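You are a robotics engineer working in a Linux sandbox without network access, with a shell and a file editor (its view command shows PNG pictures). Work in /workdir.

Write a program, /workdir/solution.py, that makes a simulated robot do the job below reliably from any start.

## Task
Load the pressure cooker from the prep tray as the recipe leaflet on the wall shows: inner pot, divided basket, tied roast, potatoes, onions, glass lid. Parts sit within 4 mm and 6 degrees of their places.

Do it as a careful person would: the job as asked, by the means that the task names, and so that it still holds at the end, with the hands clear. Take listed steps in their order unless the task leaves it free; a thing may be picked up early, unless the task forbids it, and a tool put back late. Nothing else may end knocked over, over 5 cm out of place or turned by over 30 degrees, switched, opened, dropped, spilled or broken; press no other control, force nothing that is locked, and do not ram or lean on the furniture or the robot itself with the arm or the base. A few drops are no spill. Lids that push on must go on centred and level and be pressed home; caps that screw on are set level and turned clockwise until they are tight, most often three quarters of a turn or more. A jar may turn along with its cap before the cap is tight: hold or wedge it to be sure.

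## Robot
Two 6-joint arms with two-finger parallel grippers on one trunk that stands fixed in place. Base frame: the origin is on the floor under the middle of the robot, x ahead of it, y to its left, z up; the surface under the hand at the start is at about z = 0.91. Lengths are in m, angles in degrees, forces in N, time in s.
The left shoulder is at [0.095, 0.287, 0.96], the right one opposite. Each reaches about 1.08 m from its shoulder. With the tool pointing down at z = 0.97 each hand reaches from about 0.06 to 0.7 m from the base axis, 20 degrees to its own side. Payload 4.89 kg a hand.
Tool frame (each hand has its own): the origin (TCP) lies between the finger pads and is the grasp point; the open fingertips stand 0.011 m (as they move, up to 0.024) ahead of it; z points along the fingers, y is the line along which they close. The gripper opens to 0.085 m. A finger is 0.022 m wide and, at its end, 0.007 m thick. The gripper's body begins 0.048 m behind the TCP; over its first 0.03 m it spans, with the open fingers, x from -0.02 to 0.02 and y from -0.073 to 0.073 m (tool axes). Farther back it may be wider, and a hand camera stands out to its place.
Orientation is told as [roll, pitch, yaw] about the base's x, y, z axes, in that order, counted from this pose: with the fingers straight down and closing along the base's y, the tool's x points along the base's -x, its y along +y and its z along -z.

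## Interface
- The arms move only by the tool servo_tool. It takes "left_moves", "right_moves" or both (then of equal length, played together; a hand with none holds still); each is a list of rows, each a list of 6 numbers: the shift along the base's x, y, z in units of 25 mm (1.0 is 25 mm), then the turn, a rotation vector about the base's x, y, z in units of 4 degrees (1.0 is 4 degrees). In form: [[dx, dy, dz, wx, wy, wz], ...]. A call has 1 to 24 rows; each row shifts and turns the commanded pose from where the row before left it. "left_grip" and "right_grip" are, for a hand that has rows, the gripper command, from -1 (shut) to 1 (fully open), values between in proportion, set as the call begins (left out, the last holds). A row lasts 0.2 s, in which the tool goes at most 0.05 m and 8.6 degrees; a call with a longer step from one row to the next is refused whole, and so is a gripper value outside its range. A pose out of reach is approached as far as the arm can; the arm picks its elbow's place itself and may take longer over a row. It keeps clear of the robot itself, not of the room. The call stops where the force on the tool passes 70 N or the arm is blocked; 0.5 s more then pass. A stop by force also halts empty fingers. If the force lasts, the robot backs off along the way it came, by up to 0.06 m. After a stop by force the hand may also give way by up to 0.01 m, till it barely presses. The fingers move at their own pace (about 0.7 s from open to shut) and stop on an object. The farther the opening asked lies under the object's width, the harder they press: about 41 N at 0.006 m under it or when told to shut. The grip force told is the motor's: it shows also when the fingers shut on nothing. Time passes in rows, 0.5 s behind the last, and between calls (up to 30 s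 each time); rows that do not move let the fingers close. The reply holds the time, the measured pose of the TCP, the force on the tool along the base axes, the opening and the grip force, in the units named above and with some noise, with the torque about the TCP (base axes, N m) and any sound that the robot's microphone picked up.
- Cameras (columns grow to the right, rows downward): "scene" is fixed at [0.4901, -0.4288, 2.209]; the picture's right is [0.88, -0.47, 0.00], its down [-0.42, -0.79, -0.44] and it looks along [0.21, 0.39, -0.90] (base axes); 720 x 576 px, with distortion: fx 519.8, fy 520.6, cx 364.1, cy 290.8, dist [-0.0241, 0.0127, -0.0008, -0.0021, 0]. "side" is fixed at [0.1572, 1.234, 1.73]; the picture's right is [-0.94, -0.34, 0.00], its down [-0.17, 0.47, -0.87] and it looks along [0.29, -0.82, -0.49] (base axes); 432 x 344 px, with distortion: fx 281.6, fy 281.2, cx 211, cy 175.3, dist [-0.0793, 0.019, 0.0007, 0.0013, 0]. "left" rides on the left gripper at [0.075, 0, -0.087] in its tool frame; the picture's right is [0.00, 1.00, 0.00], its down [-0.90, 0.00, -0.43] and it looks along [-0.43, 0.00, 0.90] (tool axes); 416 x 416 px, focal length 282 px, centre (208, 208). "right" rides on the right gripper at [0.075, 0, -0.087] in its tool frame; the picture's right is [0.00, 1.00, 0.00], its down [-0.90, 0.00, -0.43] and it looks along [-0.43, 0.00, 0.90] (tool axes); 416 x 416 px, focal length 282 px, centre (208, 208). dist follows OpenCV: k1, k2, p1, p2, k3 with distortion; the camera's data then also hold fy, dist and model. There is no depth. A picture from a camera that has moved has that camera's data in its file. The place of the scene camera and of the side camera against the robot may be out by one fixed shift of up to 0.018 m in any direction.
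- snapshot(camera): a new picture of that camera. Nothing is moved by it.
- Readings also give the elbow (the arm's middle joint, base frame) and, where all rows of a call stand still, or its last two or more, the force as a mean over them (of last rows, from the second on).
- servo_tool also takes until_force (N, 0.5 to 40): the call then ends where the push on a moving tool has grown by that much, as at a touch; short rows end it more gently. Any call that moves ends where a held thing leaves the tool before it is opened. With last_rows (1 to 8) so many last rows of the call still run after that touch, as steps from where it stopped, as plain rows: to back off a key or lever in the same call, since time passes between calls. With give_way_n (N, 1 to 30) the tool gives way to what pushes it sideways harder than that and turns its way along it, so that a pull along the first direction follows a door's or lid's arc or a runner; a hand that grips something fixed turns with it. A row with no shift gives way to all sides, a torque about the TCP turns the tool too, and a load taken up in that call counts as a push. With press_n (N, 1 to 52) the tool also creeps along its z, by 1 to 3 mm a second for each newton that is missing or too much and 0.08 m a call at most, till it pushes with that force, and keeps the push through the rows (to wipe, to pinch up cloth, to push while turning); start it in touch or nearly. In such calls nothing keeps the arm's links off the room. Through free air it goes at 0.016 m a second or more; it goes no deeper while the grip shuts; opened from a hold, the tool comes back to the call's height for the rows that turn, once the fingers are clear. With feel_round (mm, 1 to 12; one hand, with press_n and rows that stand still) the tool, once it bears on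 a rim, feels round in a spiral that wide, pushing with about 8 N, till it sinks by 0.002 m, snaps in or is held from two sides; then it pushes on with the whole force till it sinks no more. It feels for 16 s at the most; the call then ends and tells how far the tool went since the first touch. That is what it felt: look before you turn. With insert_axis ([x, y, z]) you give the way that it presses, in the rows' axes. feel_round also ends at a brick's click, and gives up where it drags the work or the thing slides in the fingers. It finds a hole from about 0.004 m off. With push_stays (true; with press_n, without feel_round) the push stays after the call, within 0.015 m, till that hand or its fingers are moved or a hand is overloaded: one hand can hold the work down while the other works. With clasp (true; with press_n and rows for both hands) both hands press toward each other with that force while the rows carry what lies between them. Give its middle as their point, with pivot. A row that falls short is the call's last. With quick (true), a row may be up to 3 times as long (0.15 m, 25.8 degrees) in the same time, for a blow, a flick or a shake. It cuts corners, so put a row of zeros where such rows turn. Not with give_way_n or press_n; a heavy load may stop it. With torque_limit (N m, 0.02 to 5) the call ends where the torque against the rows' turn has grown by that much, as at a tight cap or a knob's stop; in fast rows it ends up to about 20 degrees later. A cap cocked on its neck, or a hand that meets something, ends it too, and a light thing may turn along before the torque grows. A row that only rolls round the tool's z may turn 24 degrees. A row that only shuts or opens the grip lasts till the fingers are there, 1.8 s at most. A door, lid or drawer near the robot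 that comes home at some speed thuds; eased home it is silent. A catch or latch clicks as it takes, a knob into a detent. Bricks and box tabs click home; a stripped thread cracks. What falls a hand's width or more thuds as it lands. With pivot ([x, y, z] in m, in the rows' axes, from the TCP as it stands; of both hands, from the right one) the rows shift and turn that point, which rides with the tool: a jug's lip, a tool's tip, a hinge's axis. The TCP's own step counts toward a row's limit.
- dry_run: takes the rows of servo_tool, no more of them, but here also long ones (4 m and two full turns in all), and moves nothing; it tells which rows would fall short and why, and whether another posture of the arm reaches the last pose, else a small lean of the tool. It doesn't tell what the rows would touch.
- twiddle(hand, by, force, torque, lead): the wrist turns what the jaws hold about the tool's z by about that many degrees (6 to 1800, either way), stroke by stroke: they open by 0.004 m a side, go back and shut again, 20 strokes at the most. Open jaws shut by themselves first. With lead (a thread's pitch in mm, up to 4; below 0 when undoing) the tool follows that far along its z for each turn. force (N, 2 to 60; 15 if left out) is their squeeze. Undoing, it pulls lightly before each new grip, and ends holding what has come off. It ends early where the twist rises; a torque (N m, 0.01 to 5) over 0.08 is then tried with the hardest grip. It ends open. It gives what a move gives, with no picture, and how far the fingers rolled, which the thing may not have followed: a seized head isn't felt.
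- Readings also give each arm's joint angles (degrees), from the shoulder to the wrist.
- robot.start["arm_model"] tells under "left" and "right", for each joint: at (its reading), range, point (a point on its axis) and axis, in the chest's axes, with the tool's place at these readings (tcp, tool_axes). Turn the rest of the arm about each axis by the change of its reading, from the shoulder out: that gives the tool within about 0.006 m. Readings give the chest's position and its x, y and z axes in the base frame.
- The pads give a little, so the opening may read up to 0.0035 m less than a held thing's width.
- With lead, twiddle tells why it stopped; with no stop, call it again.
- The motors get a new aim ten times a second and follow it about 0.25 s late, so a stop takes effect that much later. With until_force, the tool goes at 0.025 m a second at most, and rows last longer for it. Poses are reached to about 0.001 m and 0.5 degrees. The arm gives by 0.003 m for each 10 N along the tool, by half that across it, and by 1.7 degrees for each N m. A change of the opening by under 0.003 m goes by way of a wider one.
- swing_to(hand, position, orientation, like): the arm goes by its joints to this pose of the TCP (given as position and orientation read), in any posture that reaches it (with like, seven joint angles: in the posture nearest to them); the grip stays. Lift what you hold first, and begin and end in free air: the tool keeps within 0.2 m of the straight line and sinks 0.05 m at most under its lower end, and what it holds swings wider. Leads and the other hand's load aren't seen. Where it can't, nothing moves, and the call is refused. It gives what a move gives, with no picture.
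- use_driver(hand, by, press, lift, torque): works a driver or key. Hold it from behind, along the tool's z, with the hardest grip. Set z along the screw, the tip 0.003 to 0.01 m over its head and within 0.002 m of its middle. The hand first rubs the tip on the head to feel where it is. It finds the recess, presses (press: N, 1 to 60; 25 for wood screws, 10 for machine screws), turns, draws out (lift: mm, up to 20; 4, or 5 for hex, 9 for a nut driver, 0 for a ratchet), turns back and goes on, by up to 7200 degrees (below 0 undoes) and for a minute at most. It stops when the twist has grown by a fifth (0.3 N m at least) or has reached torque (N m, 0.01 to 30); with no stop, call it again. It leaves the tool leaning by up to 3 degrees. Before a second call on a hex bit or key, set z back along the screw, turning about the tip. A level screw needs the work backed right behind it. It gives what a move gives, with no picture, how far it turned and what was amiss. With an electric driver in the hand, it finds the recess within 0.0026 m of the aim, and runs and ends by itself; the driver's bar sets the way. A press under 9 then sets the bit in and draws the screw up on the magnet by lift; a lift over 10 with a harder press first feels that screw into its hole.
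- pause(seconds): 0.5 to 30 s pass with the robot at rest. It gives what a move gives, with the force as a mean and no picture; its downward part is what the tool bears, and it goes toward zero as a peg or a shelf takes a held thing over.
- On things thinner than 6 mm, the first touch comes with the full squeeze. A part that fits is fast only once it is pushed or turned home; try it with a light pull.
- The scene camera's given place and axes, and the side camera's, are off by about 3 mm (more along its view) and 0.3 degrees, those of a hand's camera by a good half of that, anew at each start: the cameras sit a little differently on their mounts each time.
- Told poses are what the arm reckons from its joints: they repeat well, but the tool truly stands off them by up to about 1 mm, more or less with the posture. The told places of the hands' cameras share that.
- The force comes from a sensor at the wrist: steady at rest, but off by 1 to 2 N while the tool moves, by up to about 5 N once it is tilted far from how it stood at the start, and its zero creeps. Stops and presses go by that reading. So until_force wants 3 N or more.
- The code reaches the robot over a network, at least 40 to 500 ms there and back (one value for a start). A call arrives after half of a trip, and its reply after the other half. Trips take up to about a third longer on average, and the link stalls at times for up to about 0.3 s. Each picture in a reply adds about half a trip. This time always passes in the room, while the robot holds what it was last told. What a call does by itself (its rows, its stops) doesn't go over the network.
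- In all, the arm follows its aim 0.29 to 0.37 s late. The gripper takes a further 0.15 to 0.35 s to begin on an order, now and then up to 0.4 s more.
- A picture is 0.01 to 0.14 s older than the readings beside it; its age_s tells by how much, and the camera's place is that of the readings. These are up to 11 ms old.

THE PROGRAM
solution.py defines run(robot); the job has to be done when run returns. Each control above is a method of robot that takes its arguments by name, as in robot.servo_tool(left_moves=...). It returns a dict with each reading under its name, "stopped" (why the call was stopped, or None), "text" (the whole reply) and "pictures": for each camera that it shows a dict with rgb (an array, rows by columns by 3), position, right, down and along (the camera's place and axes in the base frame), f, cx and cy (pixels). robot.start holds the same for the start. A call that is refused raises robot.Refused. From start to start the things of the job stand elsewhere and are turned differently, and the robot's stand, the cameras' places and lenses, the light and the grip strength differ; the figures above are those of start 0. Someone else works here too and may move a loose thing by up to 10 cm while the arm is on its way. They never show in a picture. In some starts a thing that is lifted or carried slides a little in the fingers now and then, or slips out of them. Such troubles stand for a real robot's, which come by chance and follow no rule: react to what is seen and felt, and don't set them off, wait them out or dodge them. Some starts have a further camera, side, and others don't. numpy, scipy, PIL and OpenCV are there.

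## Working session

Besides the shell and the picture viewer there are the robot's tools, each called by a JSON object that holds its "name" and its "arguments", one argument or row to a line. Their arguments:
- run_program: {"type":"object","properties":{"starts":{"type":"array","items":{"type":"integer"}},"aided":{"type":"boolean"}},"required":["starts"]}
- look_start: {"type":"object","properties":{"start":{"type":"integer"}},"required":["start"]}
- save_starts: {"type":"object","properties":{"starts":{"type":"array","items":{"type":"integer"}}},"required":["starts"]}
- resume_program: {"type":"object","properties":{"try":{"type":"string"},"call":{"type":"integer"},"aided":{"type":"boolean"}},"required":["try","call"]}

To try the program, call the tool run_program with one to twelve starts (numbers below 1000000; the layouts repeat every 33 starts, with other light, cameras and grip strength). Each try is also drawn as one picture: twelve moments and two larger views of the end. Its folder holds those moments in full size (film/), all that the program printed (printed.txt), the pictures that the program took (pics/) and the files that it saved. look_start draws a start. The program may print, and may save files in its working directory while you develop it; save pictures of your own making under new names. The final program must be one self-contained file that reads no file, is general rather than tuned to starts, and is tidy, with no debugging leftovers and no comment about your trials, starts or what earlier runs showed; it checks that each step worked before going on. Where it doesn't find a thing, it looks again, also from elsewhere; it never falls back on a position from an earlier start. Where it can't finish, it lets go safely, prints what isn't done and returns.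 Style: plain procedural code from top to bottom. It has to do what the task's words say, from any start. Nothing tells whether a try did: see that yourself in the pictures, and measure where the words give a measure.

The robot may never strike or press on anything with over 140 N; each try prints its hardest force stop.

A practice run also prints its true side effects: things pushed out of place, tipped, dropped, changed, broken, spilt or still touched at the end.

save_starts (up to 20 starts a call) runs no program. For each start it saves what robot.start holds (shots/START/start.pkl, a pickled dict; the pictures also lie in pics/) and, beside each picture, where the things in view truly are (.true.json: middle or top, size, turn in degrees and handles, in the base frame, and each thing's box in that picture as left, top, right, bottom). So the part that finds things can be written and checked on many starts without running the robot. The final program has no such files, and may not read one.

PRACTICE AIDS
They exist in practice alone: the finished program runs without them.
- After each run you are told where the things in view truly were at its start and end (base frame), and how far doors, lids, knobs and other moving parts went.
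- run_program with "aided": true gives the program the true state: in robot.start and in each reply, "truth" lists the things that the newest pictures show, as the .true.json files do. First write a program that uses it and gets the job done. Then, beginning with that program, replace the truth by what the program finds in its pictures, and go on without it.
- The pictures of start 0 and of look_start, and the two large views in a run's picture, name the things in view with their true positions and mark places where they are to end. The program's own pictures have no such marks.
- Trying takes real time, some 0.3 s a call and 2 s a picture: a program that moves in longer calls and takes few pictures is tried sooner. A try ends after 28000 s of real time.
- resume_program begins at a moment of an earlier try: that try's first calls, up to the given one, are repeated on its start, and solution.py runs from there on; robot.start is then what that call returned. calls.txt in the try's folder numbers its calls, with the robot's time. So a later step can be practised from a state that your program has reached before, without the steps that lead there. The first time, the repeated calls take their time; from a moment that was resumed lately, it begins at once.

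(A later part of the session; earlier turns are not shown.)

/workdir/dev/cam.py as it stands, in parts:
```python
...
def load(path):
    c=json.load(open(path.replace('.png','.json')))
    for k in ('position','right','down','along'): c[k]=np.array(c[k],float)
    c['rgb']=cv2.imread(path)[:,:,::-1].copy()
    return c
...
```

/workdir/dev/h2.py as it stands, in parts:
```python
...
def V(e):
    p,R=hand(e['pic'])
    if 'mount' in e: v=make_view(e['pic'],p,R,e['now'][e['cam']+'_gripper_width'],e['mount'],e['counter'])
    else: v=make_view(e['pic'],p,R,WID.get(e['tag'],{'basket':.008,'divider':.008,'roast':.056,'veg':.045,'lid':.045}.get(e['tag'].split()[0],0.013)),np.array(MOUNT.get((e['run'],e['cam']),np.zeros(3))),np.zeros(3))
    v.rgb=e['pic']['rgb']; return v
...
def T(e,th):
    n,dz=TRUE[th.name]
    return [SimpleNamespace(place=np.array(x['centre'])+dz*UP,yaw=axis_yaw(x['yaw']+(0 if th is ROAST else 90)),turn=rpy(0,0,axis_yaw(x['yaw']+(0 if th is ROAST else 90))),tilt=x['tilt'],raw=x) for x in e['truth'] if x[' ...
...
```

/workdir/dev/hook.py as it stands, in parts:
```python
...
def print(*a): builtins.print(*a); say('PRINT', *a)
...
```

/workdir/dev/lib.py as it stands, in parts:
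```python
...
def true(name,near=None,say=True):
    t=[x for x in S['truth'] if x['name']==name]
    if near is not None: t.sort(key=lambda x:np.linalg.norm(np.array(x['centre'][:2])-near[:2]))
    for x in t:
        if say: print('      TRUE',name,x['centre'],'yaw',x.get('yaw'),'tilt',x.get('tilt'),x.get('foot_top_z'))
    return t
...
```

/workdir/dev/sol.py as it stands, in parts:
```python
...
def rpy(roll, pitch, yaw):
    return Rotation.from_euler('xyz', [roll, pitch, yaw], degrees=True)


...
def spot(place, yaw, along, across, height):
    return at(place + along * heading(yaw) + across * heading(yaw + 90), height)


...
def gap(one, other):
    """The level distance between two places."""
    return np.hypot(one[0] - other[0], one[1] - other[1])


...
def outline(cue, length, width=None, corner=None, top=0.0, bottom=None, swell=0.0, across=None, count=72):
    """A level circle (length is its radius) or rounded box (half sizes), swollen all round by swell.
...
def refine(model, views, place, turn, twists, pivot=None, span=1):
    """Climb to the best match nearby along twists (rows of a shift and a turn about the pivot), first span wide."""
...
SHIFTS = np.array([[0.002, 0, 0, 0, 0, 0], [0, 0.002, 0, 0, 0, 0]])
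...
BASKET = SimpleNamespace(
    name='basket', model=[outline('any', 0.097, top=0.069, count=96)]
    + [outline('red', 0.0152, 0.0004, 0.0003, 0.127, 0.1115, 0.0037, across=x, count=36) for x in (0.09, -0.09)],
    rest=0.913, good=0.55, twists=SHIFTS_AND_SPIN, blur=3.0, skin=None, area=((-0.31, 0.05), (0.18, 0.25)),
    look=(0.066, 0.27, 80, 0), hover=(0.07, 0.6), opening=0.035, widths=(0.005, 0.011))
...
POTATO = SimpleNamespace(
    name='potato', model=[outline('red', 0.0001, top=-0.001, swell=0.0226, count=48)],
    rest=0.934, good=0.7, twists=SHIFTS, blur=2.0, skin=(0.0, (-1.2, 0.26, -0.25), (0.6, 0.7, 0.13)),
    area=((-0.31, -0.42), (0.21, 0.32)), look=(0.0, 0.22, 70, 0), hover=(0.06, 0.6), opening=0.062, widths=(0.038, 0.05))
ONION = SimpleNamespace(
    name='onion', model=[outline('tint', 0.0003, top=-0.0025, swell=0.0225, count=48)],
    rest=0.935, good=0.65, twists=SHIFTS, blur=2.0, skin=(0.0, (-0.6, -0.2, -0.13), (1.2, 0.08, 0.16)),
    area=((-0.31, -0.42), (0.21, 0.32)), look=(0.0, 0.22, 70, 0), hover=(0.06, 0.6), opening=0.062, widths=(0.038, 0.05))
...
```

```bash
cd /workdir && sed -n 760,1100p dev/sol.py; cat dev/hook.py
```

```text
    move(job, 'left', at(slot, 1.2), turn, hold.offset, step=0.03)
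    check_hold(job)
    move(job, 'left', at(slot, 1.1), turn, hold.offset, step=0.015)
    if lower(job, 'left', slot - 0.002 * UP, turn, hold.offset) > 0.015:
        raise Mishap('the divider misses its guides')
    shift(job, 'left', 0.001 * UP)
    release(job, 0.02)


def divider_placed(job, side):
    view = peek(job)
    see_basket(job, view)
    slot = in_basket(job, 0, side * 0.035, DIVIDER_FOOT)
    fit = refine(DIVIDER.model, [view], slot, job.basket.turn, SHIFTS)
    note_miss(job, job.step, gap(fit.place, slot))
    return fit.score > 0.8 * DIVIDER.good and gap(fit.place, slot) < 0.007


def put_roast(job):
    """Take the roast by its middle, lower it between the dividers' tabs and let it slide home between their plates."""
    if gap(job.basket.place, job.cooker) > 0.0028:
        basket_placed(job)
    fit = find(job, ROAST)
    if job.relay is None:
        excess = max(0, gap(fit.place, SHOULDERS['left']) - 0.78)
        job.relay = fit.place + excess * unit(SHOULDERS['left'] - fit.place)
    hold = grasp(job, ROAST, fit, fit.place, rpy(0, 0, axis_yaw(fit.yaw)), 0.01)
    lift(job, 1.235)
    turn = rpy(0, 0, job.basket.yaw)
    move(job, 'left', in_basket(job, 0, 0, 1.22), turn, hold.offset, step=0.025)
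    check_hold(job)
    move(job, 'left', in_basket(job, 0, 0, 1.15), turn, hold.offset, step=0.015)
    tcp, held = pose(job, 'left')
    twists = np.array([np.r_[held.apply(by), held.apply(about)] for by, about in
                       (([0.002, 0, 0], TCP), ([0, 0, 0.002], TCP), (TCP, [0, 1.5, 0]))])
    fit = refine(ROAST.model, [photo(job, 'left')], tcp + held.apply(hold.offset), held * hold.twist, twists, span=3)
    slid = held.inv().apply(fit.place - tcp)[0] - 0.0016 if fit.score > 0.2 else 0.0
    if lower(job, 'left', in_basket(job, -slid, 0, 1.1175), turn) > 0.006:
        raise Mishap('the roast does not pass between the dividers')
    release(job, 0.064)


def roast_placed(job):
    view = peek(job)
    see_basket(job, view)
    place = in_basket(job, 0, 0, ROAST_AXIS)
    fit = refine(ROAST.model, [view], place, job.basket.turn, line(job.basket.yaw), span=10)
    note_miss(job, ROAST.name, gap(fit.place, place))
    return fit.score > 0.18


def free_yaw(fit):
    """The yaw at which the fingers come down on the plainest ground beside a vegetable, clear of its neighbours."""
    others = [other.place for thing in (POTATO, ONION) for other in search(thing, [fit.view], fit.place, (0.09, 0.09))
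              if other.score > 0.8 * thing.good and gap(other.place, fit.place) > 0.03]
    edges = np.linalg.norm(edge_field(fit.view, 'any', 2.0), axis=2)

    def cost(yaw):
        prints = np.array([spot(fit.place, yaw, along, side * across, fit.place[2])
                           for along in (-0.012, 0, 0.012) for across in (0.032, 0.04, 0.048) for side in (1, -1)])
        room = min([0.04] + [gap(point, other) for point in prints for other in others])
        return sample(edges, project(fit.view, prints)).mean() - 100 * room + 0.002 * abs(yaw)

    return min(range(-75, 76, 15), key=cost)


def fetch(job, thing, fit):
    """With the right hand, bring a vegetable to where the roast lay."""
    hold = grasp(job, thing, fit, fit.place, rpy(0, 0, free_yaw(fit)), 0.016)
    lift(job, 1.05)
    place = at(job.relay, thing.rest)
    move(job, 'right', at(place, 1.03), rpy(0, 0, 0), hold.offset, step=0.03)
    check_hold(job)
    move(job, 'right', place + 0.025 * UP, offset=hold.offset, step=0.015)
    lower(job, 'right', place + 0.001 * UP, offset=hold.offset, guard=4)
    release(job, thing.opening, 1.1)
    job.leads[thing.name][0], job.lifted = place, False


def vegetable_place(job, thing, side, end):
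    """The place in the far (end 1) or near (-1) half of a side's compartment."""
    return in_basket(job, 0.0257 * end, 0.0638 * side, thing.rest + 0.101)


def vegetable_turn(job, side, end, alone):
    """The hand's roll, pitch and yaw that fit between the walls there, with or without a neighbour."""
    roll, pitch, skew = (9, -14, 15) if alone else (0, -13, 23)
    return -roll * end * side, pitch, job.basket.yaw + side * (90 - skew * end)


def put_vegetable(job, thing, side, end):
    """Lower a vegetable to its place, the far one first; the near one only as deep as the far one lets the fingers."""
    fit = find(job, thing)
    if job.hand == 'right':
        fetch(job, thing, fit)
        fit = find(job, thing)
    if job.hand == 'right':
        raise Mishap(f'the {thing.name} is still out of reach')
    roll, pitch, yaw = vegetable_turn(job, side, end, end > 0)
    turn = rpy(roll, pitch, free_yaw(fit))
    hold = grasp(job, thing, fit, fit.place + turn.apply([0.004, 0, 0]), turn, 0.018)
    lift(job, CLEAR)
    place = vegetable_place(job, thing, side, end) + (0.003 if end > 0 else 0.014) * UP
    move(job, 'left', at(place, 1.205), rpy(roll, pitch, yaw), hold.offset, step=0.03)
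    check_hold(job)
    move(job, 'left', at(place, 1.12), offset=hold.offset, step=0.015)
    if lower(job, 'left', place, offset=hold.offset, guard=5) > 0.025:
        raise Mishap(f'the {thing.name} does not pass into its compartment')
    release(job, 0.0495)


def vegetable_placed(job, thing, side, end):
    """Whether the compartment holds what it should by now; what is off its place is first slid there by its top."""
    ends = (1,) if end > 0 else (1, -1)
    for tries_left in range(3, -1, -1):
        view = peek(job, 0.035 * side)
        see_basket(job, view)
        places = {end: vegetable_place(job, thing, side, end) for end in ends}
        fits = {end: refine(thing.model, [view], places[end], rpy(0, 0, 0), SHIFTS, span=6) for end in ends}
        if any(fit.score < (0.3 if thing is POTATO else 0.47) for fit in fits.values()):
            return False
        miss, end = max((gap(fits[end].place, places[end]), end) for end in ends)
        if miss < 0.0023 or not tries_left:
            break
        turn = rpy(*vegetable_turn(job, side, end, len(ends) == 1))
        tcp = fits[end].place + (0.007 if len(ends) == 1 else 0.0095) * UP + turn.apply([0.005, 0, 0.0215])
        slide(job, tcp, turn, (0.0455, 0.0365), fits[end].place, places[end])
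    note_miss(job, thing.name, miss)
    return True


def take_lid(job, fit):
    return grasp(job, LID, fit, fit.place + 0.035 * UP, rpy(0, -25, 25), 0.017)


def vent_spin(job, fit):
    """The turn that brings the lid's vent to the cooker's right, where the lid's flats face the pot's."""
    spins = np.arange(-40, 41)
    scores = match(VENT, [fit.view], [fit.place + 0.085 * heading(job.yaw - 90 - spin) for spin in spins], fit.turn)
    return spins[scores.argmax()] if scores.max() > 0.45 else 0


def press_down(job, rows):
    """Play rows with a light push downward; give the height of the TCP after them."""
    for first in range(0, len(rows), 24):
        servo(job, 'left', rows[first:first + 24], press_n=8, insert_axis=[0, 0, -1])
    return pose(job, 'left')[0][2]


def seat_lid(job, turn):
    """Feel the height of the pot's rim, then stir the held lid about on it, at several turns, until it sinks in."""
    offset, still = job.hold.offset, np.zeros((8, 6))
    aside = job.pot + 0.01 * turn.apply([0, 1, 0])
    move(job, 'left', at(aside, POT_RIM + 0.015), turn, offset, step=0.01)
    check_hold(job)
    lower(job, 'left', at(aside, POT_RIM - 0.005), turn, offset, step=0.003, guard=5)
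    on_rim = pose(job, 'left')[0][2]
    stir = rows_between([(0.0028 * sway * heading(30 * n), rpy(0, 0, 2 * sway * np.sin(0.4 * n)))
                         for n, sway in enumerate(np.sin(np.linspace(0, np.pi, 49)))])
    for spin in FACET * np.array([0, 0.25, -0.25, 0.5]):
        move(job, 'left', at(pose(job, 'left')[0], on_rim + 0.005), step=0.004)
        turned = rpy(0, 0, spin) * turn
        move(job, 'left', at(job.pot - turned.apply(offset), on_rim + 0.003), turned, step=0.004)
        job.lid_sunk = any(press_down(job, rows) < on_rim - 0.0045 for rows in (still, stir))
        if job.lid_sunk:
            break
    release(job, LID.opening, 1.3)


def put_lid(job):
    """Take the lid by its knob and seat it in the pot's mouth."""
    basket_placed(job, 0.0026)
    fit = find(job, LID)
    spin = vent_spin(job, fit)
    hold = take_lid(job, fit)
    lift(job, hold.tcp[2] + 0.035)
    clear = np.array([min(hold.tcp[0], job.cooker[0] - 0.12), hold.tcp[1], hold.tcp[2] + 0.06])
    move(job, 'left', clear, step=0.02)
    move(job, 'left', at(clear, 1.25), step=0.025)
    check_hold(job)
    move(job, 'left', at(job.pot, 1.195), rpy(0, 0, spin) * hold.turn, hold.offset, step=0.025)
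    seat_lid(job, job.turns['left'])


def lid_placed(job):
    """Whether the lid is on the pot; it is first seated again if it has not sunk in, and drawn to the middle."""
    for tries_left in range(3, -1, -1):
        view = look_at_cooker(job)
        start = at(job.pot, LID_FOOT if job.lid_sunk else POT_RIM - 0.001)
        fit = refine(LID.model[1:], [view], start, rpy(0, 0, 0), SHIFTS, span=8)
        if fit.score < LID.good:
            return False
        middle = at(job.cooker, LID_FOOT)
        if job.lid_sunk and gap(fit.place, middle) < 0.0019 or not tries_left:
            break
        fit.view = view
        hold = take_lid(job, fit)
        if job.lid_sunk:
            tcp, by = pose(job, 'left')[0], middle - fit.place
            move(job, 'left', tcp + by + 0.0015 * unit(by), step=0.001)
            move(job, 'left', tcp + by, step=0.001)
            release(job, LID.opening, 1.3)
        else:
            shift(job, 'left', 0.015 * UP, step=0.005)
            seat_lid(job, rpy(0, 0, vent_spin(job, fit)) * hold.turn)
    note_miss(job, LID.name, np.linalg.norm(fit.place - middle))
    return True


STEPS = [
    ('find the cooker', COOKER, find_cooker, cooker_found, ()),
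    ('inner pot', POT, put_pot, pot_placed, ()),
    ('basket', BASKET, put_basket, basket_placed, ()),
    ('left divider', DIVIDER, put_divider, divider_placed, (1,)),
    ('right divider', DIVIDER, put_divider, divider_placed, (-1,)),
    ('roast', ROAST, put_roast, roast_placed, ()),
    ('first potato', POTATO, put_vegetable, vegetable_placed, (POTATO, -1, 1)),
    ('second potato', POTATO, put_vegetable, vegetable_placed, (POTATO, -1, -1)),
    ('first onion', ONION, put_vegetable, vegetable_placed, (ONION, 1, 1)),
    ('second onion', ONION, put_vegetable, vegetable_placed, (ONION, 1, -1)),
    ('lid', LID, put_lid, lid_placed, ()),
]


def work_at(job, name, thing, put, placed, details):
    """Do a step until its check passes, letting go safely after each mishap; what was lifted is looked for first."""
    job.step, job.lifted = name, False
    for _ in range(8):
        try:
            if not job.lifted:
                put(job, *details)
            if placed(job, *details):
                job.leads[thing.name] = job.leads[thing.name][1:]
                return True
            print(f'{name}: not seen in its place')
            job.lifted = False
        except (Mishap, job.robot.Refused) as mishap:
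            print(f'{name}: {mishap}')
            let_go(job)
    return False


def run(robot):
    job = SimpleNamespace(robot=robot, now=robot.start, hand='left', hold=None, surveys=0, leads={}, flaws={},
                          cooker=None, relay=None, lid_sunk=False, mounts={},
                          turns={hand: rpy(0, 0, 0) for hand in SHOULDERS},
                          counter={hand: np.zeros(3) for hand in SHOULDERS})
    to_do = list(STEPS)
    try:
        survey(job)
        while to_do and work_at(job, *to_do[0]):
            to_do.pop(0)
        park(job, job.hand)
    except (Mishap, Missing, robot.Refused) as trouble:
        print(f'Stopping: {trouble}')
    for name, flaw in job.flaws.items():
        print(f'{name}: {flaw}')
    print('Not done: ' + ', '.join(step[0] for step in to_do) if to_do else 'The cooker is loaded.')


# ======== dev hook (logging only)
import builtins, inspect, io, pickle, traceback, time
np.set_printoptions(precision=1, suppress=True, linewidth=220)
BUF = io.StringIO(); LOG = []; H = SimpleNamespace(calls=0, truth=[], job=None, c=None)
def say(*a): builtins.print(*a, file=BUF)
def print(*a): builtins.print(*a); say('PRINT', *a)
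TRUE = {'cooker': ('pressure cooker', .121), 'inner pot': ('inner pot', .083), 'basket': ('roasting basket', -.065), 'divider': ('basket divider', -.041),
        'roast': ('tied roast', 0), 'potato': ('red potato', 0), 'onion': ('white onion', 0), 'lid': ('glass lid', -.0245)}
def callers(n=3):
    f = [s.function for s in inspect.stack(0) if not s.function.startswith(('_', '<')) and s.function not in ('callers', 'run', 'work_at')]
    f = f[:next((i for i, x in enumerate(f) if x not in globals()), len(f))]
    return '<'.join(f[:n])
class Spy:
    def __init__(s, r): s.r = r; s.start = r.start; s.Refused = r.Refused
    def __getattr__(s, k):
        def _f(**kw):
            H.calls += 1; out = getattr(s.r, k)(**kw)
            if k == 'snapshot':
                t = out.get('truth', []); H.truth = t if isinstance(t, list) else t['things']; cam = kw['camera']; j = H.job
                LOG.append(dict(tag=callers(5), call=H.calls, cam=cam, pic=dict(out['pictures'][cam]), truth=H.truth, now={a: b for a, b in j.now.items() if a not in ('pictures', 'truth', 'arm_model')}, mount=j.mounts.get(cam), counter=j.counter.get(cam)))
                for x in H.truth:
                    if x['name'] == 'pressure cooker' and H.c is None: H.c = at(x['centre'], 0)
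            return out
        return _f
def mm(v): return str(np.round(np.array(v) * 1000, 1).tolist()).replace(' ', '')
def _wrap(name, after):
    f = globals()[name]
    def _g(*a, **k):
        try: out = f(*a, **k)
        except Mishap as e:
            if name == 'servo': say('   #%d MISHAP' % H.calls, callers(), str(e)[:60], _state(a[0], a[1]))
            raise
        after(out, *a, **k); return out
    globals()[name] = _g
def _state(j, h):
    r = j.now; return 't%.0f p%s o%s F%s w%.4f g%.0f %s' % (r['time_s'], mm(r[h + '_position'] - (H.c if H.c is not None else 0)), r[h + '_orientation'], r[h + '_force'], r[h + '_gripper_width'], r[h + '_grip_force'], [l for l in r['text'].split('\n') if 'hud' in l or 'ound:' in l] or '')
def _fit(out, model, views, *a, **k):
    c = callers()
    if c.startswith('search'): return
    th = [t for t in (COOKER, POT, BASKET, DIVIDER, ROAST, POTATO, ONION, LID) if t.model is model or t is POT and model is HELD_POT or t is LID and model[0] is LID.model[1]]
    if th: _report(c, th[0], out, ' last %.2f' % match(model, views[-1:], out.place, out.turn)[0] if len(views) > 1 else '')
def _report(c, th, out, extra=''):
    n, dz = TRUE[th.name]; t = sorted([x for x in H.truth if x['name'] == n], key=lambda x: gap(x['centre'], out.place))
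    s = '   #%d %s %s score %.2f%s' % (H.calls, c, th.name, out.score, extra)
    if t:
        t = t[0]; s += ' err %s' % mm(out.place - t['centre'] - dz * UP) + (' yaw %.1f' % axis_yaw(out.yaw - t['yaw'] - (0 if th is ROAST else 90)) if len(th.twists) > 2 else '')
        s += ' TRUE %s y%d t%d' % (mm(np.array(t['centre']) - (H.c if H.c is not None else 0)), t['yaw'], t['tilt'])
    say(s)
_wrap('refine', _fit)
_wrap('look_closely', lambda out, j, h, th, g: _report('close ' + h, th, out) if out else say('   #%d close: no' % H.calls, th.name, g.round(2).tolist()))
_wrap('servo', lambda out, j, h, *a, **k: out and say('   #%d touch' % H.calls, callers(), _state(j, h)))
_wrap('squeeze', lambda out, j, th: say('   #%d shut' % H.calls, _state(j, j.hand)))
_wrap('survey', lambda out, j: say('#%d survey' % H.calls, {k: [p[:2].round(2).tolist() for p in v] for k, v in j.leads.items()}, {k: mm(v) for k, v in j.mounts.items()}))
_wrap('press_down', lambda out, j, rows: say('   press', len(rows), _state(j, 'left')))
_wrap('vent_spin', lambda out, *a: say('   vent', out))
_wrap('free_yaw', lambda out, *a: say('   yaw', out))
_release = release
def release(job, *a): say('   #%d release' % H.calls, callers(), _state(job, job.hand)); _release(job, *a)
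_work_at, _survey, _run = work_at, survey, run
def work_at(job, name, *a): say('#%d STEP' % H.calls, name, 't%.0f' % job.now['time_s']); return _work_at(job, name, *a)
def survey(job): H.job = job; _survey(job)
def run(robot):
    try: _run(Spy(robot))
    except Exception: print(traceback.format_exc())
    finally: pickle.dump(LOG, open('log.pkl', 'wb')); open('notes.txt', 'w').write(BUF.getvalue())
```

```bash
cd /workdir && cat dev/h2.py dev/t21.py dev/res.py dev/veg.py dev/n.sh dev/ed.py; ls runs | tail -50; python3 dev/res.py 028
```

```text
import sys; sys.path.insert(0,'/workdir/dev')
from lm import *
from st import hand
import sol; from sol import *
import os
np.set_printoptions(precision=1,suppress=True,linewidth=200)
MOUNT=pickle.load(open('/workdir/dev/mounts.pkl','rb'))
WID={'survey':.085,'panel':.085,'cooker':.085,'pot':.085,'pot pre':.04,'pot placed':.085,'basket':.085,'basket pre':.035,'basket placed':.085,'divider':.085,'divider pre':.03,'divider placed':.085,'roast':.085,'roast pre':.085,'roast placed':.085,'veg':.085,'veg pre':.062,'veg placed':.085,'lid':.085,'lid pre':.065,'lid placed':.085}
def V(e):
    p,R=hand(e['pic'])
    if 'mount' in e: v=make_view(e['pic'],p,R,e['now'][e['cam']+'_gripper_width'],e['mount'],e['counter'])
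    else: v=make_view(e['pic'],p,R,WID.get(e['tag'],{'basket':.008,'divider':.008,'roast':.056,'veg':.045,'lid':.045}.get(e['tag'].split()[0],0.013)),np.array(MOUNT.get((e['run'],e['cam']),np.zeros(3))),np.zeros(3))
    v.rgb=e['pic']['rgb']; return v
TRUE = {'cooker': ('pressure cooker', .121), 'inner pot': ('inner pot', .083), 'basket': ('roasting basket', -.065), 'divider': ('basket divider', -.041),
        'roast': ('tied roast', 0), 'potato': ('red potato', 0), 'onion': ('white onion', 0), 'lid': ('glass lid', -.0245)}
def T(e,th):
    n,dz=TRUE[th.name]
    return [SimpleNamespace(place=np.array(x['centre'])+dz*UP,yaw=axis_yaw(x['yaw']+(0 if th is ROAST else 90)),turn=rpy(0,0,axis_yaw(x['yaw']+(0 if th is ROAST else 90))),tilt=x['tilt'],raw=x) for x in e['truth'] if x['name']==n]
def draw(v,model,place,turn,sc=2,crop=None,g=0.7,im=None):
    if im is None: im=cv2.resize((255*(v.rgb/255.)**g*(0.6+0.4*v.free[...,None])).astype(np.uint8),None,fx=sc,fy=sc,interpolation=cv2.INTER_CUBIC)
    A=[]
    for part in model:
        u,n=trace(part,v,place[None],turn.as_matrix()[None]); A.append(u[0])
        for q in u[0]: cv2.circle(im,(int((q[0]+.5)*sc*4),int((q[1]+.5)*sc*4)),4,(0,255,0),-1,shift=2)
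    if crop:
        A=np.vstack(A); c=np.clip(((A.max(0)+A.min(0))/2*sc).astype(int),crop//2,416*sc-crop//2); im=im[c[1]-crop//2:c[1]+crop//2,c[0]-crop//2:c[0]+crop//2]
    return im
import sys; sys.path.insert(0,'/workdir/dev')
from h2 import *
from PIL import Image
ims=[]
for s,call in ((38,223),(46,367),(46,198),(44,None),(35,None),(63,None)):
    L=pickle.load(open(f'/workdir/runs/028_start{s}/log.pkl','rb'))
    E=[e for e in L if 'vegetable_placed' in e['tag']]
    e=min(E,key=lambda e:abs(e['call']-call)) if call else E[-1 if s!=35 else 4]
    ims.append((255*(e['pic']['rgb']/255.)**0.7).astype(np.uint8))
Image.fromarray(np.vstack([np.hstack(ims[:3]),np.hstack(ims[3:])])).save('/workdir/view/a.png')
# final state of each try of a run, from the logged truth: python3 dev/res.py 025
import sys,glob,pickle,re,numpy as np
from scipy.spatial.transform import Rotation as R
for d in sorted(glob.glob('/workdir/runs/%s_*'%sys.argv[1]),key=lambda d:int(d.split('start')[-1])):
    L=pickle.load(open(d+'/log.pkl','rb')); c=None; last={}
    for e in L:
        g={}
        for x in e['truth']:
            if x['name']=='pressure cooker': c=x
            g.setdefault(x['name'],[]).append(x)
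        for n,v in g.items():
            v=[x for x in v if c and np.hypot(*(np.array(x['centre'])-c['centre'])[:2])<0.12]
            if v and len(v)>=len(last.get(n,[])): last[n]=v
    psi=c['yaw']+90; out=[]
    for n,z,y0 in (('inner pot',1.078,None),('roasting basket',1.065,90),('basket divider',1.055,90),('tied roast',1.042,0),('red potato',1.035,None),('white onion',1.036,None),('glass lid',1.179,90)):
        for x in last.get(n,[]):
            p=R.from_euler('z',-psi,degrees=True).apply(np.array(x['centre'])-[*c['centre'][:2],z])*1000
            if n=='basket divider': p[1]-=35*np.sign(p[1])
            if n[:3] in('red','whi'): p[:2]-=np.sign(p[:2])*[25,64]
            s='%s(%d,%d%s)'%({'inn':'pot','roa':'bask','bas':'div','tie':'roast','red':'p','whi':'o','gla':'lid'}[n[:3]],*np.round(p[:2]),',z%d'%round(p[2]) if abs(p[2])>1.4 else '')
            if y0 is not None:
                a=(x['yaw']-psi-y0+90)%180-90
                if abs(a)>=2: s+='y%d'%a
            if n=='inner pot': s+='f%d'%((x['yaw']-psi+90+9)%18-9)
            if x['tilt'] and n[:3] not in('red','whi'): s+='t%d'%x['tilt']
            out.append(s+('!' if np.linalg.norm(p)>4.01 else ''))
    N=open(d+'/notes.txt').read()
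    print(d.split('start')[-1],' '.join(out),'| slides',N.count('release release<slide'),'stirs',N.count('press 48'),'| thud' if 'hud' in N else '')
# veg and roast errors relative to the basket: python3 dev/veg.py 025
import sys,glob,pickle,numpy as np
from scipy.spatial.transform import Rotation as R
for d in sorted(glob.glob('/workdir/runs/%s_*'%sys.argv[1]),key=lambda d:int(d.split('start')[-1])):
    L=pickle.load(open(d+'/log.pkl','rb')); out=[]
    for e in L:
        if 'vegetable_placed' not in e['tag']: continue
        b=[x for x in e['truth'] if x['name']=='roasting basket'][0]; psi=(b['yaw'])%180-90
        s=''
        side=np.sign(e['pic']['position'][1]-b['centre'][1])
        for x in sorted(e['truth'],key=lambda x:-x['centre'][0]):
            if x['name'][:3] in('red','whi'):
                p=R.from_euler('z',-psi,degrees=True).apply(np.array(x['centre'])-b['centre'])*1000
                if np.hypot(*p[:2])<110 and np.sign(p[1])==side: s+='%s(%.0f,%.0f)t%d '%(x['name'][0],p[0]-25*np.sign(p[0]),abs(p[1])-64,x['tilt'])
        out.append(s)
    print(d.split('start')[-1],'| '.join(out))
#!/bin/bash
# n.sh RUN from-step to-step
sed -n "/STEP $2/,/STEP ${3:-zzz}/p" /workdir/runs/$1/notes.txt | grep -v "survey {" | sed 's/release release</rel /; s/touch move</touch /; s/, /,/g; s/^  *//' | cut -c1-${W:-150}
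import sys
def edit(pairs, path='/workdir/dev/sol.py'):
    s=open(path).read()
    for a,b in pairs:
        assert s.count(a)==1,(s.count(a),a)
        s=s.replace(a,b)
    open(path,'w').write(s)
def redef(name,new,path='/workdir/dev/sol.py'):
    s=open(path).read(); i=s.index('\ndef %s('%name)+1; j=s.find('\n\n\n',i); j=len(s) if j<0 else j
    open(path,'w').write(s[:i]+new.strip('\n')+(s[j:] or '\n'))
011_start31
011_start4
011_start6
011_start8
012_start8
013_start0
013_start13
013_start21
013_start24
013_start3
013_start8
014_start0
014_start21
014_start3
014_start6
015_start0
015_start21
015_start3
015_start6
016_start0
016_start21
016_start3
016_start6
017_start3
018_start3
019_start3
020_start3
021_start3
022_start0
023_start0
024_start3
025_start0
025_start1
025_start21
025_start23
025_start24
025_start3
025_start6
025_start8
026_start21
027_start21
028_start35
028_start37
028_start38
028_start40
028_start44
028_start45
028_start46
028_start63
029_start45
35 pot(1,-1)f1 bask(0,-2)y2 div(0,-2)y2 div(0,-2)y2 roast(-3,-1)y4 p(5,1)! p(2,-3) o(-2,-1) o(-4,-3)! lid(1,-1) | slides 9 stirs 1 
37 pot(2,1)f1 bask(3,1) div(4,1) div(5,1)! roast(3,2) p(3,1) p(1,1) o(0,1) o(-1,1) lid(2,1) | slides 11 stirs 1 
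38 pot(2,0)f0 bask(2,1) div(2,1) div(2,0) roast(3,-4)! p(5,2)! p(7,-2)! | slides 1 stirs 0 
40 pot(0,1)f1 bask(0,1)y2 div(1,1)y2 div(-1,1)y2 roast(0,2) p(5,3)! p(2,1) o(-4,2)! o(-4,0)! lid(0,1) | slides 5 stirs 1 
44 pot(1,0)f1 bask(0,0) div(1,0) div(-1,0) roast(0,0) p(0,1) p(1,-1) o(2,-1) o(1,1) lid(1,0) | slides 4 stirs 1 
45  | slides 0 stirs 0 
46 pot(0,-1)f0 bask(0,0) div(0,0) div(2,0) roast(0,-1) p(8,4)! p(3,-3)! o(1,1) o(-5,-5)! | slides 8 stirs 0 
63 pot(0,0)f2 bask(1,0)y2 div(1,1)y2 div(4,0)y2! roast(2,0)y2 p(4,0)! p(1,-1) o(0,1) o(-2,0) lid(0,0)y2 | slides 2 stirs 1 
```

```bash
cd /workdir && ls start0/pics && python3 - <<'E'
import json
d=json.load(open('start0/pics/000_scene.true.json')) if __import__('os').path.exists('start0/pics/000_scene.true.json') else None
print(d)
E
ls runs/028_start46 runs/028_start46/film; tail -40 runs/028_start46/printed.txt
```

```text
000_left.json
000_left.png
000_right.json
000_right.png
000_scene.json
000_scene.png
000_side.json
000_side.png
None
runs/028_start46:
calls.txt
film
film.png
log.pkl
notes.txt
pics
printed.txt
solution.py

runs/028_start46/film:
00_0s.png
01_46s.png
02_72s.png
03_108s.png
04_157s.png
05_203s.png
06_287s.png
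07_363s.png
08_502s.png
09_698s.png
10_777s.png
11_875s.png
second onion: not seen in its place
Stopping: no onion is to be seen
potato: 8 mm and 0 degrees off
Not done: second onion, lid
```

View /workdir/runs/028_start44/film.png

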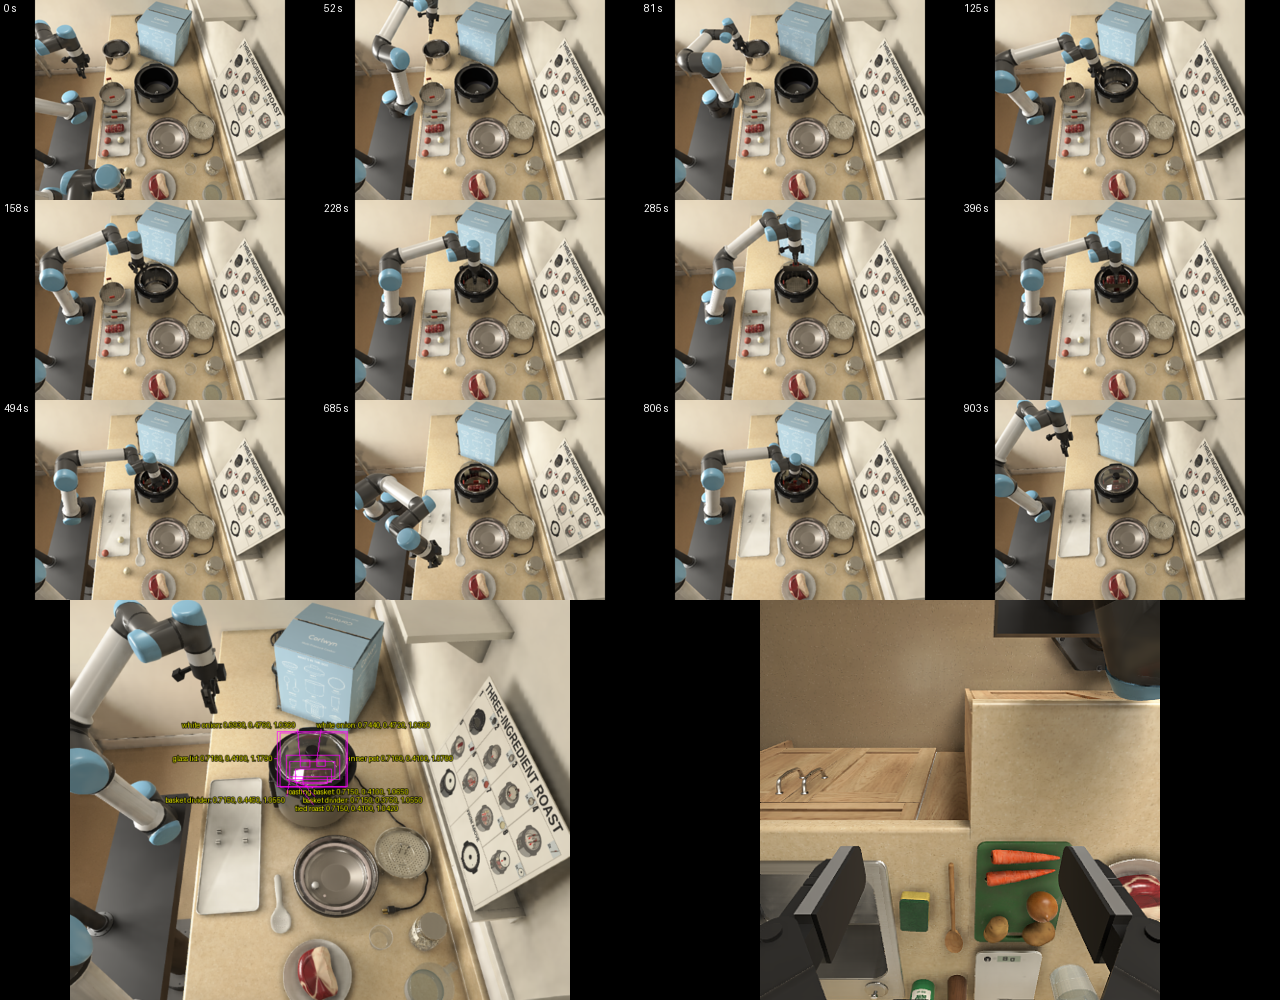

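```bash
cd /workdir && python3 dev/t21.py; python3 dev/veg.py 028; python3 - <<'E'
import pickle,json
L=pickle.load(open('/workdir/runs/028_start44/log.pkl','rb'))
for x in L[-1]['truth']: print(x)
E
```

```text
35 r(1,-3)t0 | r(4,0)t0 | r(2,-2)t0 | r(4,-2)t0 r(4,3)t0 | r(4,-2)t0 r(1,1)t0 | w(-3,2)t0 | w(2,-1)t0 | w(2,-1)t0 w(-2,0)t0 | w(-0,1)t0 w(-2,0)t0 
37 r(-1,1)t0 | r(0,-1)t0 | r(-1,1)t0 | r(1,-2)t0 | r(1,-2)t0 r(0,4)t0 | r(1,-2)t0 r(-3,-1)t0 | r(-1,1)t0 r(-3,-1)t0 | w(-1,-1)t0 | w(-1,-1)t0 w(-3,2)t0 | w(-1,-1)t0 w(-3,3)t0 | w(-1,-1)t0 w(-3,2)t0 | w(-1,-1)t0 w(-4,2)t0 | w(-1,-1)t0 w(-2,2)t0 | w(-1,-1)t0 w(-2,2)t0 | w(-1,-1)t0 w(-3,1)t0 
38 r(0,-0)t0 | r(2,-0)t0 r(4,2)t0 
40 r(-1,-1)t0 | r(3,-0)t0 | r(3,-0)t0 r(1,0)t0 | w(-3,-1)t0 | w(-2,-1)t0 w(-1,-0)t0 
44 r(0,-2)t0 | r(4,-1)t0 | r(0,0)t0 | r(0,0)t0 r(0,-0)t0 | w(2,-1)t0 | w(3,-2)t0 w(3,1)t0 | w(3,-2)t0 w(3,1)t0 | w(3,-2)t0 w(3,1)t0 | w(3,-2)t0 w(3,1)t0 
45 
46 r(-1,-1)t0 | r(8,-5)t0 | r(5,-2)t0 | r(8,-6)t0 | r(8,-6)t0 r(1,2)t126 | r(0,1)t0 r(2,2)t126 | r(3,-1)t0 r(2,2)t126 | r(7,-4)t0 r(2,2)t126 | w(1,0)t0 | w(2,0)t0 w(-4,-4)t0 
63 r(-2,0)t0 | r(1,1)t0 r(-2,-0)t0 | w(2,-2)t0 | w(1,-0)t0 | w(2,-0)t0 w(-0,0)t0 | w(2,-0)t0 w(-0,1)t0 
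{'name': 'inner pot', 'centre': [0.716, 0.41, 1.078], 'size': [0.242, 0.242, 0.165], 'yaw': -1.0, 'tilt': 0, 'foot_top_z': [0.996, 1.161]}
{'name': 'roasting basket', 'centre': [0.715, 0.41, 1.065], 'size': [0.196, 0.196, 0.13], 'yaw': 89.0, 'tilt': 0, 'foot_top_z': [1.0, 1.13]}
{'name': 'basket divider', 'centre': [0.715, 0.375, 1.055], 'size': [0.008, 0.169, 0.082], 'yaw': -91.0, 'tilt': 0, 'foot_top_z': [1.014, 1.096]}
{'name': 'basket divider', 'centre': [0.715, 0.445, 1.055], 'size': [0.008, 0.169, 0.082], 'yaw': -91.0, 'tilt': 0, 'foot_top_z': [1.014, 1.096]}
{'name': 'tied roast', 'centre': [0.715, 0.41, 1.042], 'size': [0.135, 0.059, 0.056], 'yaw': -1.0, 'tilt': 0, 'foot_top_z': [1.014, 1.07]}
{'name': 'red potato', 'centre': [0.738, 0.346, 1.035], 'size': [0.046, 0.046, 0.042], 'yaw': -119.0, 'tilt': 0, 'foot_top_z': [1.014, 1.056]}
{'name': 'white onion', 'centre': [0.744, 0.472, 1.036], 'size': [0.046, 0.046, 0.045], 'yaw': -18.0, 'tilt': 0, 'foot_top_z': [1.014, 1.059]}
{'name': 'red potato', 'centre': [0.689, 0.346, 1.035], 'size': [0.046, 0.046, 0.042], 'yaw': 109.0, 'tilt': 0, 'foot_top_z': [1.014, 1.056]}
{'name': 'white onion', 'centre': [0.693, 0.476, 1.036], 'size': [0.046, 0.046, 0.045], 'yaw': 107.0, 'tilt': 0, 'foot_top_z': [1.014, 1.059]}
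{'name': 'glass lid', 'centre': [0.716, 0.41, 1.179], 'size': [0.244, 0.244, 0.049], 'yaw': -91.0, 'tilt': 0, 'foot_top_z': [1.154, 1.204], 'handles': [[0.716, 0.41, 1.198]]}
{'name': 'pressure cooker', 'centre': [0.715, 0.41, 1.031], 'size': [0.352, 0.312, 0.243], 'yaw': -92.0, 'tilt': 0, 'foot_top_z': [0.91, 1.153], 'handles': [[0.722, 0.575, 1.132], [0.71, 0.245, 1.132]]}
{'name': 'pot sensor', 'centre': [0.716, 0.41, 0.99], 'moves': 'slides', 'axis': [0.0, 0.0, -1.0], 'now': 0.004, 'shut_open': [0.0, 0.004]}
{'name': 'cancel key', 'centre': [0.559, 0.441, 0.961], 'handles': [[0.557, 0.442, 0.961]], 'moves': 'slides', 'axis': [1.0, -0.03, 0.0], 'now': -0.0, 'shut_open': [0.0, 0.002]}
```

View /workdir/view/a.png

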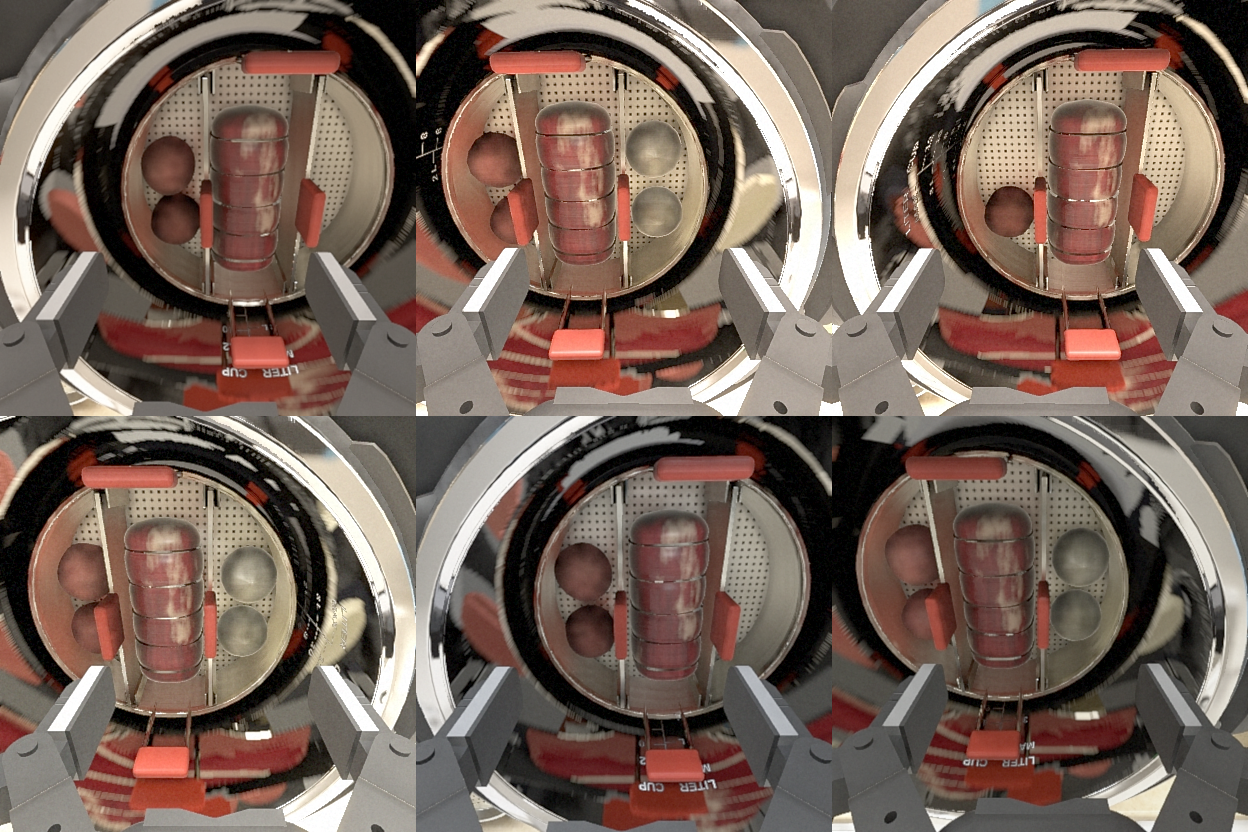

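```bash
cd /workdir && cat > dev/t22.py <<'E'
import sys,glob; sys.path.insert(0,'/workdir/dev')
from h2 import *
D=[]
for d in sorted(glob.glob('/workdir/runs/02[5-9]_*')+glob.glob('/workdir/runs/03*')):
    try: L=pickle.load(open(d+'/log.pkl','rb'))
    except Exception: continue
    for e in L:
        if e['tag'].startswith('photo<peek'):
            e['run']=d.split('/')[-1]; D.append(e)
print(len(D))
import collections
print(collections.Counter((e['run'][:3],e['tag']) for e in D))
pickle.dump(D,open('/workdir/dev/peeks.pkl','wb'))
E
python3 dev/t22.py; nproc
```

```text
170
Counter({('028', 'photo<peek<vegetable_placed'): 56, ('025', 'photo<peek<vegetable_placed'): 32, ('025', 'photo<peek<basket_placed'): 18, ('025', 'photo<peek<divider_placed'): 17, ('028', 'photo<peek<divider_placed'): 14, ('028', 'photo<peek<basket_placed'): 13, ('025', 'photo<peek<roast_placed'): 8, ('028', 'photo<peek<roast_placed'): 7, ('028', 'photo<peek<basket_placed<put_lid'): 5})
2
```

```bash
cd /workdir && cat > dev/t23.py <<'E'
import sys,glob; sys.path.insert(0,'/workdir/dev')
from h2 import *
D=pickle.load(open('/workdir/dev/peeks.pkl','rb'))
rng=np.random.default_rng(0)
def variant(v,med):
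    w=SimpleNamespace(**vars(v)); w.edges={}
    if med: w.tones=cv2.medianBlur(v.tones,5) if med==5 else cv2.morphologyEx(v.tones,cv2.MORPH_CLOSE,np.ones((med,med)))
    return w
def ball(cues,th):
    return [outline(c,0.0001,top=-0.001,swell=0.0226,count=48) if th is POTATO else outline(c,0.0003,top=-0.0025,swell=0.0225,count=48) for c in cues]
E=[e for e in D if 'vegetable' in e['tag'] and e['run'][:3]>='028']
for th,sets in ((POTATO,(['red'],['dark'],['red','dark'],['any'],['tint'],['red','any'],['dark','any'])),(ONION,(['tint'],['any'],['dark'],['any','tint']))):
  for med in (0,5,4):
    for cues in sets:
        m=ball(cues,th); errs=[]; sc=[]; neg=[]
        for e in E:
            v=variant(V(e),med); b=T(e,BASKET)[0]; side=np.sign(v.eye[1]-b.place[1])
            if (side>0)!=(th is ONION): continue
            for end in (1,-1):
                p=spot(b.place,b.yaw,0.0257*end,0.0638*side,th.rest+0.101)
                t=[t for t in T(e,th) if gap(t.place,p)<0.02]
                f=refine(m,[v],p,rpy(0,0,0),SHIFTS,span=6)
                if t: errs.append(np.r_[(f.place-t[0].place)[:2]*1000,end]); sc.append(f.score)
                else: neg.append(f.score)
        errs=np.array(errs); far=errs[errs[:,2]>0,:2]; near=errs[errs[:,2]<0,:2]
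        print(th.name,med,cues,'far',far.mean(0),far.std(0),np.abs(far-far.mean(0)).max(0),'near',near.mean(0),near.std(0),np.abs(near-near.mean(0)).max(0),'score %.2f..%.2f neg %.2f'%(min(sc),np.median(sc),max(neg)))
E
python3 dev/t23.py
```

```text
potato 0 ['red'] far [-0.3  0.2] [0.8 0.7] [1.8 1.2] near [ 0.4 -0.1] [0.4 0.7] [0.8 1.5] score 0.44..0.69 neg 0.15
potato 0 ['dark'] far [-0.2  0. ] [0.8 0.5] [1.7 0.9] near [ 0.3 -0.1] [0.4 0.5] [0.8 1. ] score 0.84..1.22 neg 0.18
potato 0 ['red', 'dark'] far [-0.3  0. ] [0.8 0.5] [1.7 0.9] near [ 0.4 -0.1] [0.4 0.6] [0.9 1. ] score 0.76..0.92 neg 0.19
potato 0 ['any'] far [-0.3 -0. ] [0.8 0.5] [1.7 1. ] near [ 0.4 -0.1] [0.4 0.6] [0.9 1. ] score 0.87..1.14 neg 0.35
potato 0 ['tint'] far [-0.2  0.3] [0.7 0.6] [1.5 1.3] near [ 0.4 -0.1] [0.4 0.7] [0.8 1.4] score 0.95..1.07 neg 0.35
potato 0 ['red', 'any'] far [-0.3  0. ] [0.8 0.5] [1.7 1. ] near [ 0.4 -0.1] [0.4 0.6] [0.8 1.2] score 0.74..0.91 neg 0.18
potato 0 ['dark', 'any'] far [-0.3 -0. ] [0.8 0.5] [1.7 1. ] near [ 0.4 -0.1] [0.4 0.6] [0.9 1. ] score 0.91..1.17 neg 0.18
potato 5 ['red'] far [-0.3  0.4] [0.8 0.9] [1.8 1.8] near [ 0.2 -0.3] [0.7 0.8] [2.3 1.9] score 0.33..0.62 neg 0.10
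potato 5 ['dark'] far [-0.2  0.1] [0.8 0.5] [1.6 1. ] near [ 0.3 -0.1] [0.4 0.5] [0.7 0.9] score 0.88..1.23 neg 0.24
potato 5 ['red', 'dark'] far [-0.3  0.1] [0.8 0.5] [1.7 0.9] near [ 0.3 -0.1] [0.3 0.5] [0.8 1. ] score 0.76..0.91 neg 0.28
potato 5 ['any'] far [-0.3  0. ] [0.8 0.5] [1.6 1. ] near [ 0.3 -0.1] [0.4 0.5] [0.6 1. ] score 0.99..1.20 neg 0.34
potato 5 ['tint'] far [-0.2  0.4] [0.7 0.6] [1.5 1.1] near [ 0.4 -0.1] [0.4 0.6] [0.8 1.1] score 0.96..1.15 neg 0.34
potato 5 ['red', 'any'] far [-0.3  0.1] [0.8 0.5] [1.6 1. ] near [ 0.3 -0.1] [0.3 0.5] [0.8 1. ] score 0.72..0.89 neg 0.14
potato 5 ['dark', 'any'] far [-0.3  0.1] [0.8 0.5] [1.7 1. ] near [ 0.3 -0.1] [0.4 0.5] [0.7 0.9] score 0.96..1.21 neg 0.07
potato 4 ['red'] far [0.7 1.1] [0.8 0.8] [1.6 1.7] near [1.2 0.6] [0.4 0.7] [0.9 1.5] score 0.42..0.69 neg 0.12
potato 4 ['dark'] far [0.8 0.9] [0.8 0.5] [1.7 0.9] near [1.  0.5] [0.4 0.4] [0.7 0.9] score 0.93..1.26 neg 0.23
potato 4 ['red', 'dark'] far [0.7 0.9] [0.8 0.5] [1.5 1. ] near [1.1 0.6] [0.4 0.5] [0.7 1. ] score 0.79..0.95 neg 0.28
potato 4 ['any'] far [0.7 0.9] [0.8 0.5] [1.6 0.9] near [1.1 0.5] [0.5 0.5] [0.7 1. ] score 0.95..1.18 neg 0.39
potato 4 ['tint'] far [0.8 1. ] [0.7 0.6] [1.7 1.2] near [1.2 0.6] [0.4 0.7] [0.8 1.3] score 0.87..1.05 neg 0.38
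potato 4 ['red', 'any'] far [0.7 0.9] [0.8 0.5] [1.6 1. ] near [1.1 0.5] [0.4 0.6] [0.7 1.1] score 0.75..0.92 neg 0.16
potato 4 ['dark', 'any'] far [0.7 0.9] [0.8 0.5] [1.5 0.9] near [1.  0.5] [0.4 0.5] [0.7 1. ] score 0.96..1.22 neg 0.20
onion 0 ['tint'] far [0.5 0.3] [0.8 0.7] [1.6 1.7] near [-0.1  0.4] [0.8 0.7] [1.4 1.4] score 0.47..0.77 neg 0.32
onion 0 ['any'] far [0.7 0. ] [0.8 0.7] [1.6 1.5] near [0.3 0.2] [0.8 0.7] [1.3 1.4] score 0.48..0.81 neg 0.35
onion 0 ['dark'] far [-2.4  0.9] [1.7 0.8] [2.7 2.6] near [-1.1  0.5] [2.  0.7] [3.8 1.4] score 0.29..0.51 neg 0.19
onion 0 ['any', 'tint'] far [0.6 0.1] [0.8 0.7] [1.5 1.4] near [0.  0.4] [0.8 0.7] [1.4 1.4] score 0.49..0.79 neg 0.33
onion 5 ['tint'] far [0.4 0.1] [0.6 0.7] [1.3 1.5] near [-0.2  0.3] [0.8 0.5] [1.4 0.9] score 0.73..0.87 neg 0.29
onion 5 ['any'] far [ 0.4 -0.2] [0.6 0.6] [1.3 1.3] near [ 0.2 -0.1] [0.7 0.6] [1.1 1. ] score 0.67..0.82 neg 0.30
onion 5 ['dark'] far [-1.5  0.5] [2.3 0.7] [3.5 1.6] near [ 0.2 -0.3] [0.8 0.7] [2.3 1.2] score 0.43..0.60 neg 0.19
onion 5 ['any', 'tint'] far [ 0.4 -0. ] [0.6 0.7] [1.3 1.5] near [-0.   0.1] [0.7 0.6] [1.2 1. ] score 0.70..0.84 neg 0.30
onion 4 ['tint'] far [1.5 1. ] [0.7 0.7] [1.6 1.4] near [0.7 1.1] [0.8 0.5] [1.3 1.2] score 0.49..0.84 neg 0.32
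onion 4 ['any'] far [1.5 0.8] [0.8 0.7] [1.6 1.5] near [1.  0.7] [0.7 0.6] [1.4 0.9] score 0.73..0.93 neg 0.30
onion 4 ['dark'] far [-0.9  1.5] [1.7 0.6] [2.9 1.6] near [1.  0.6] [0.6 0.5] [0.9 1.1] score 0.45..0.64 neg 0.21
onion 4 ['any', 'tint'] far [1.5 0.9] [0.8 0.7] [1.6 1.5] near [0.9 0.9] [0.7 0.6] [1.5 1.1] score 0.61..0.89 neg 0.28
```

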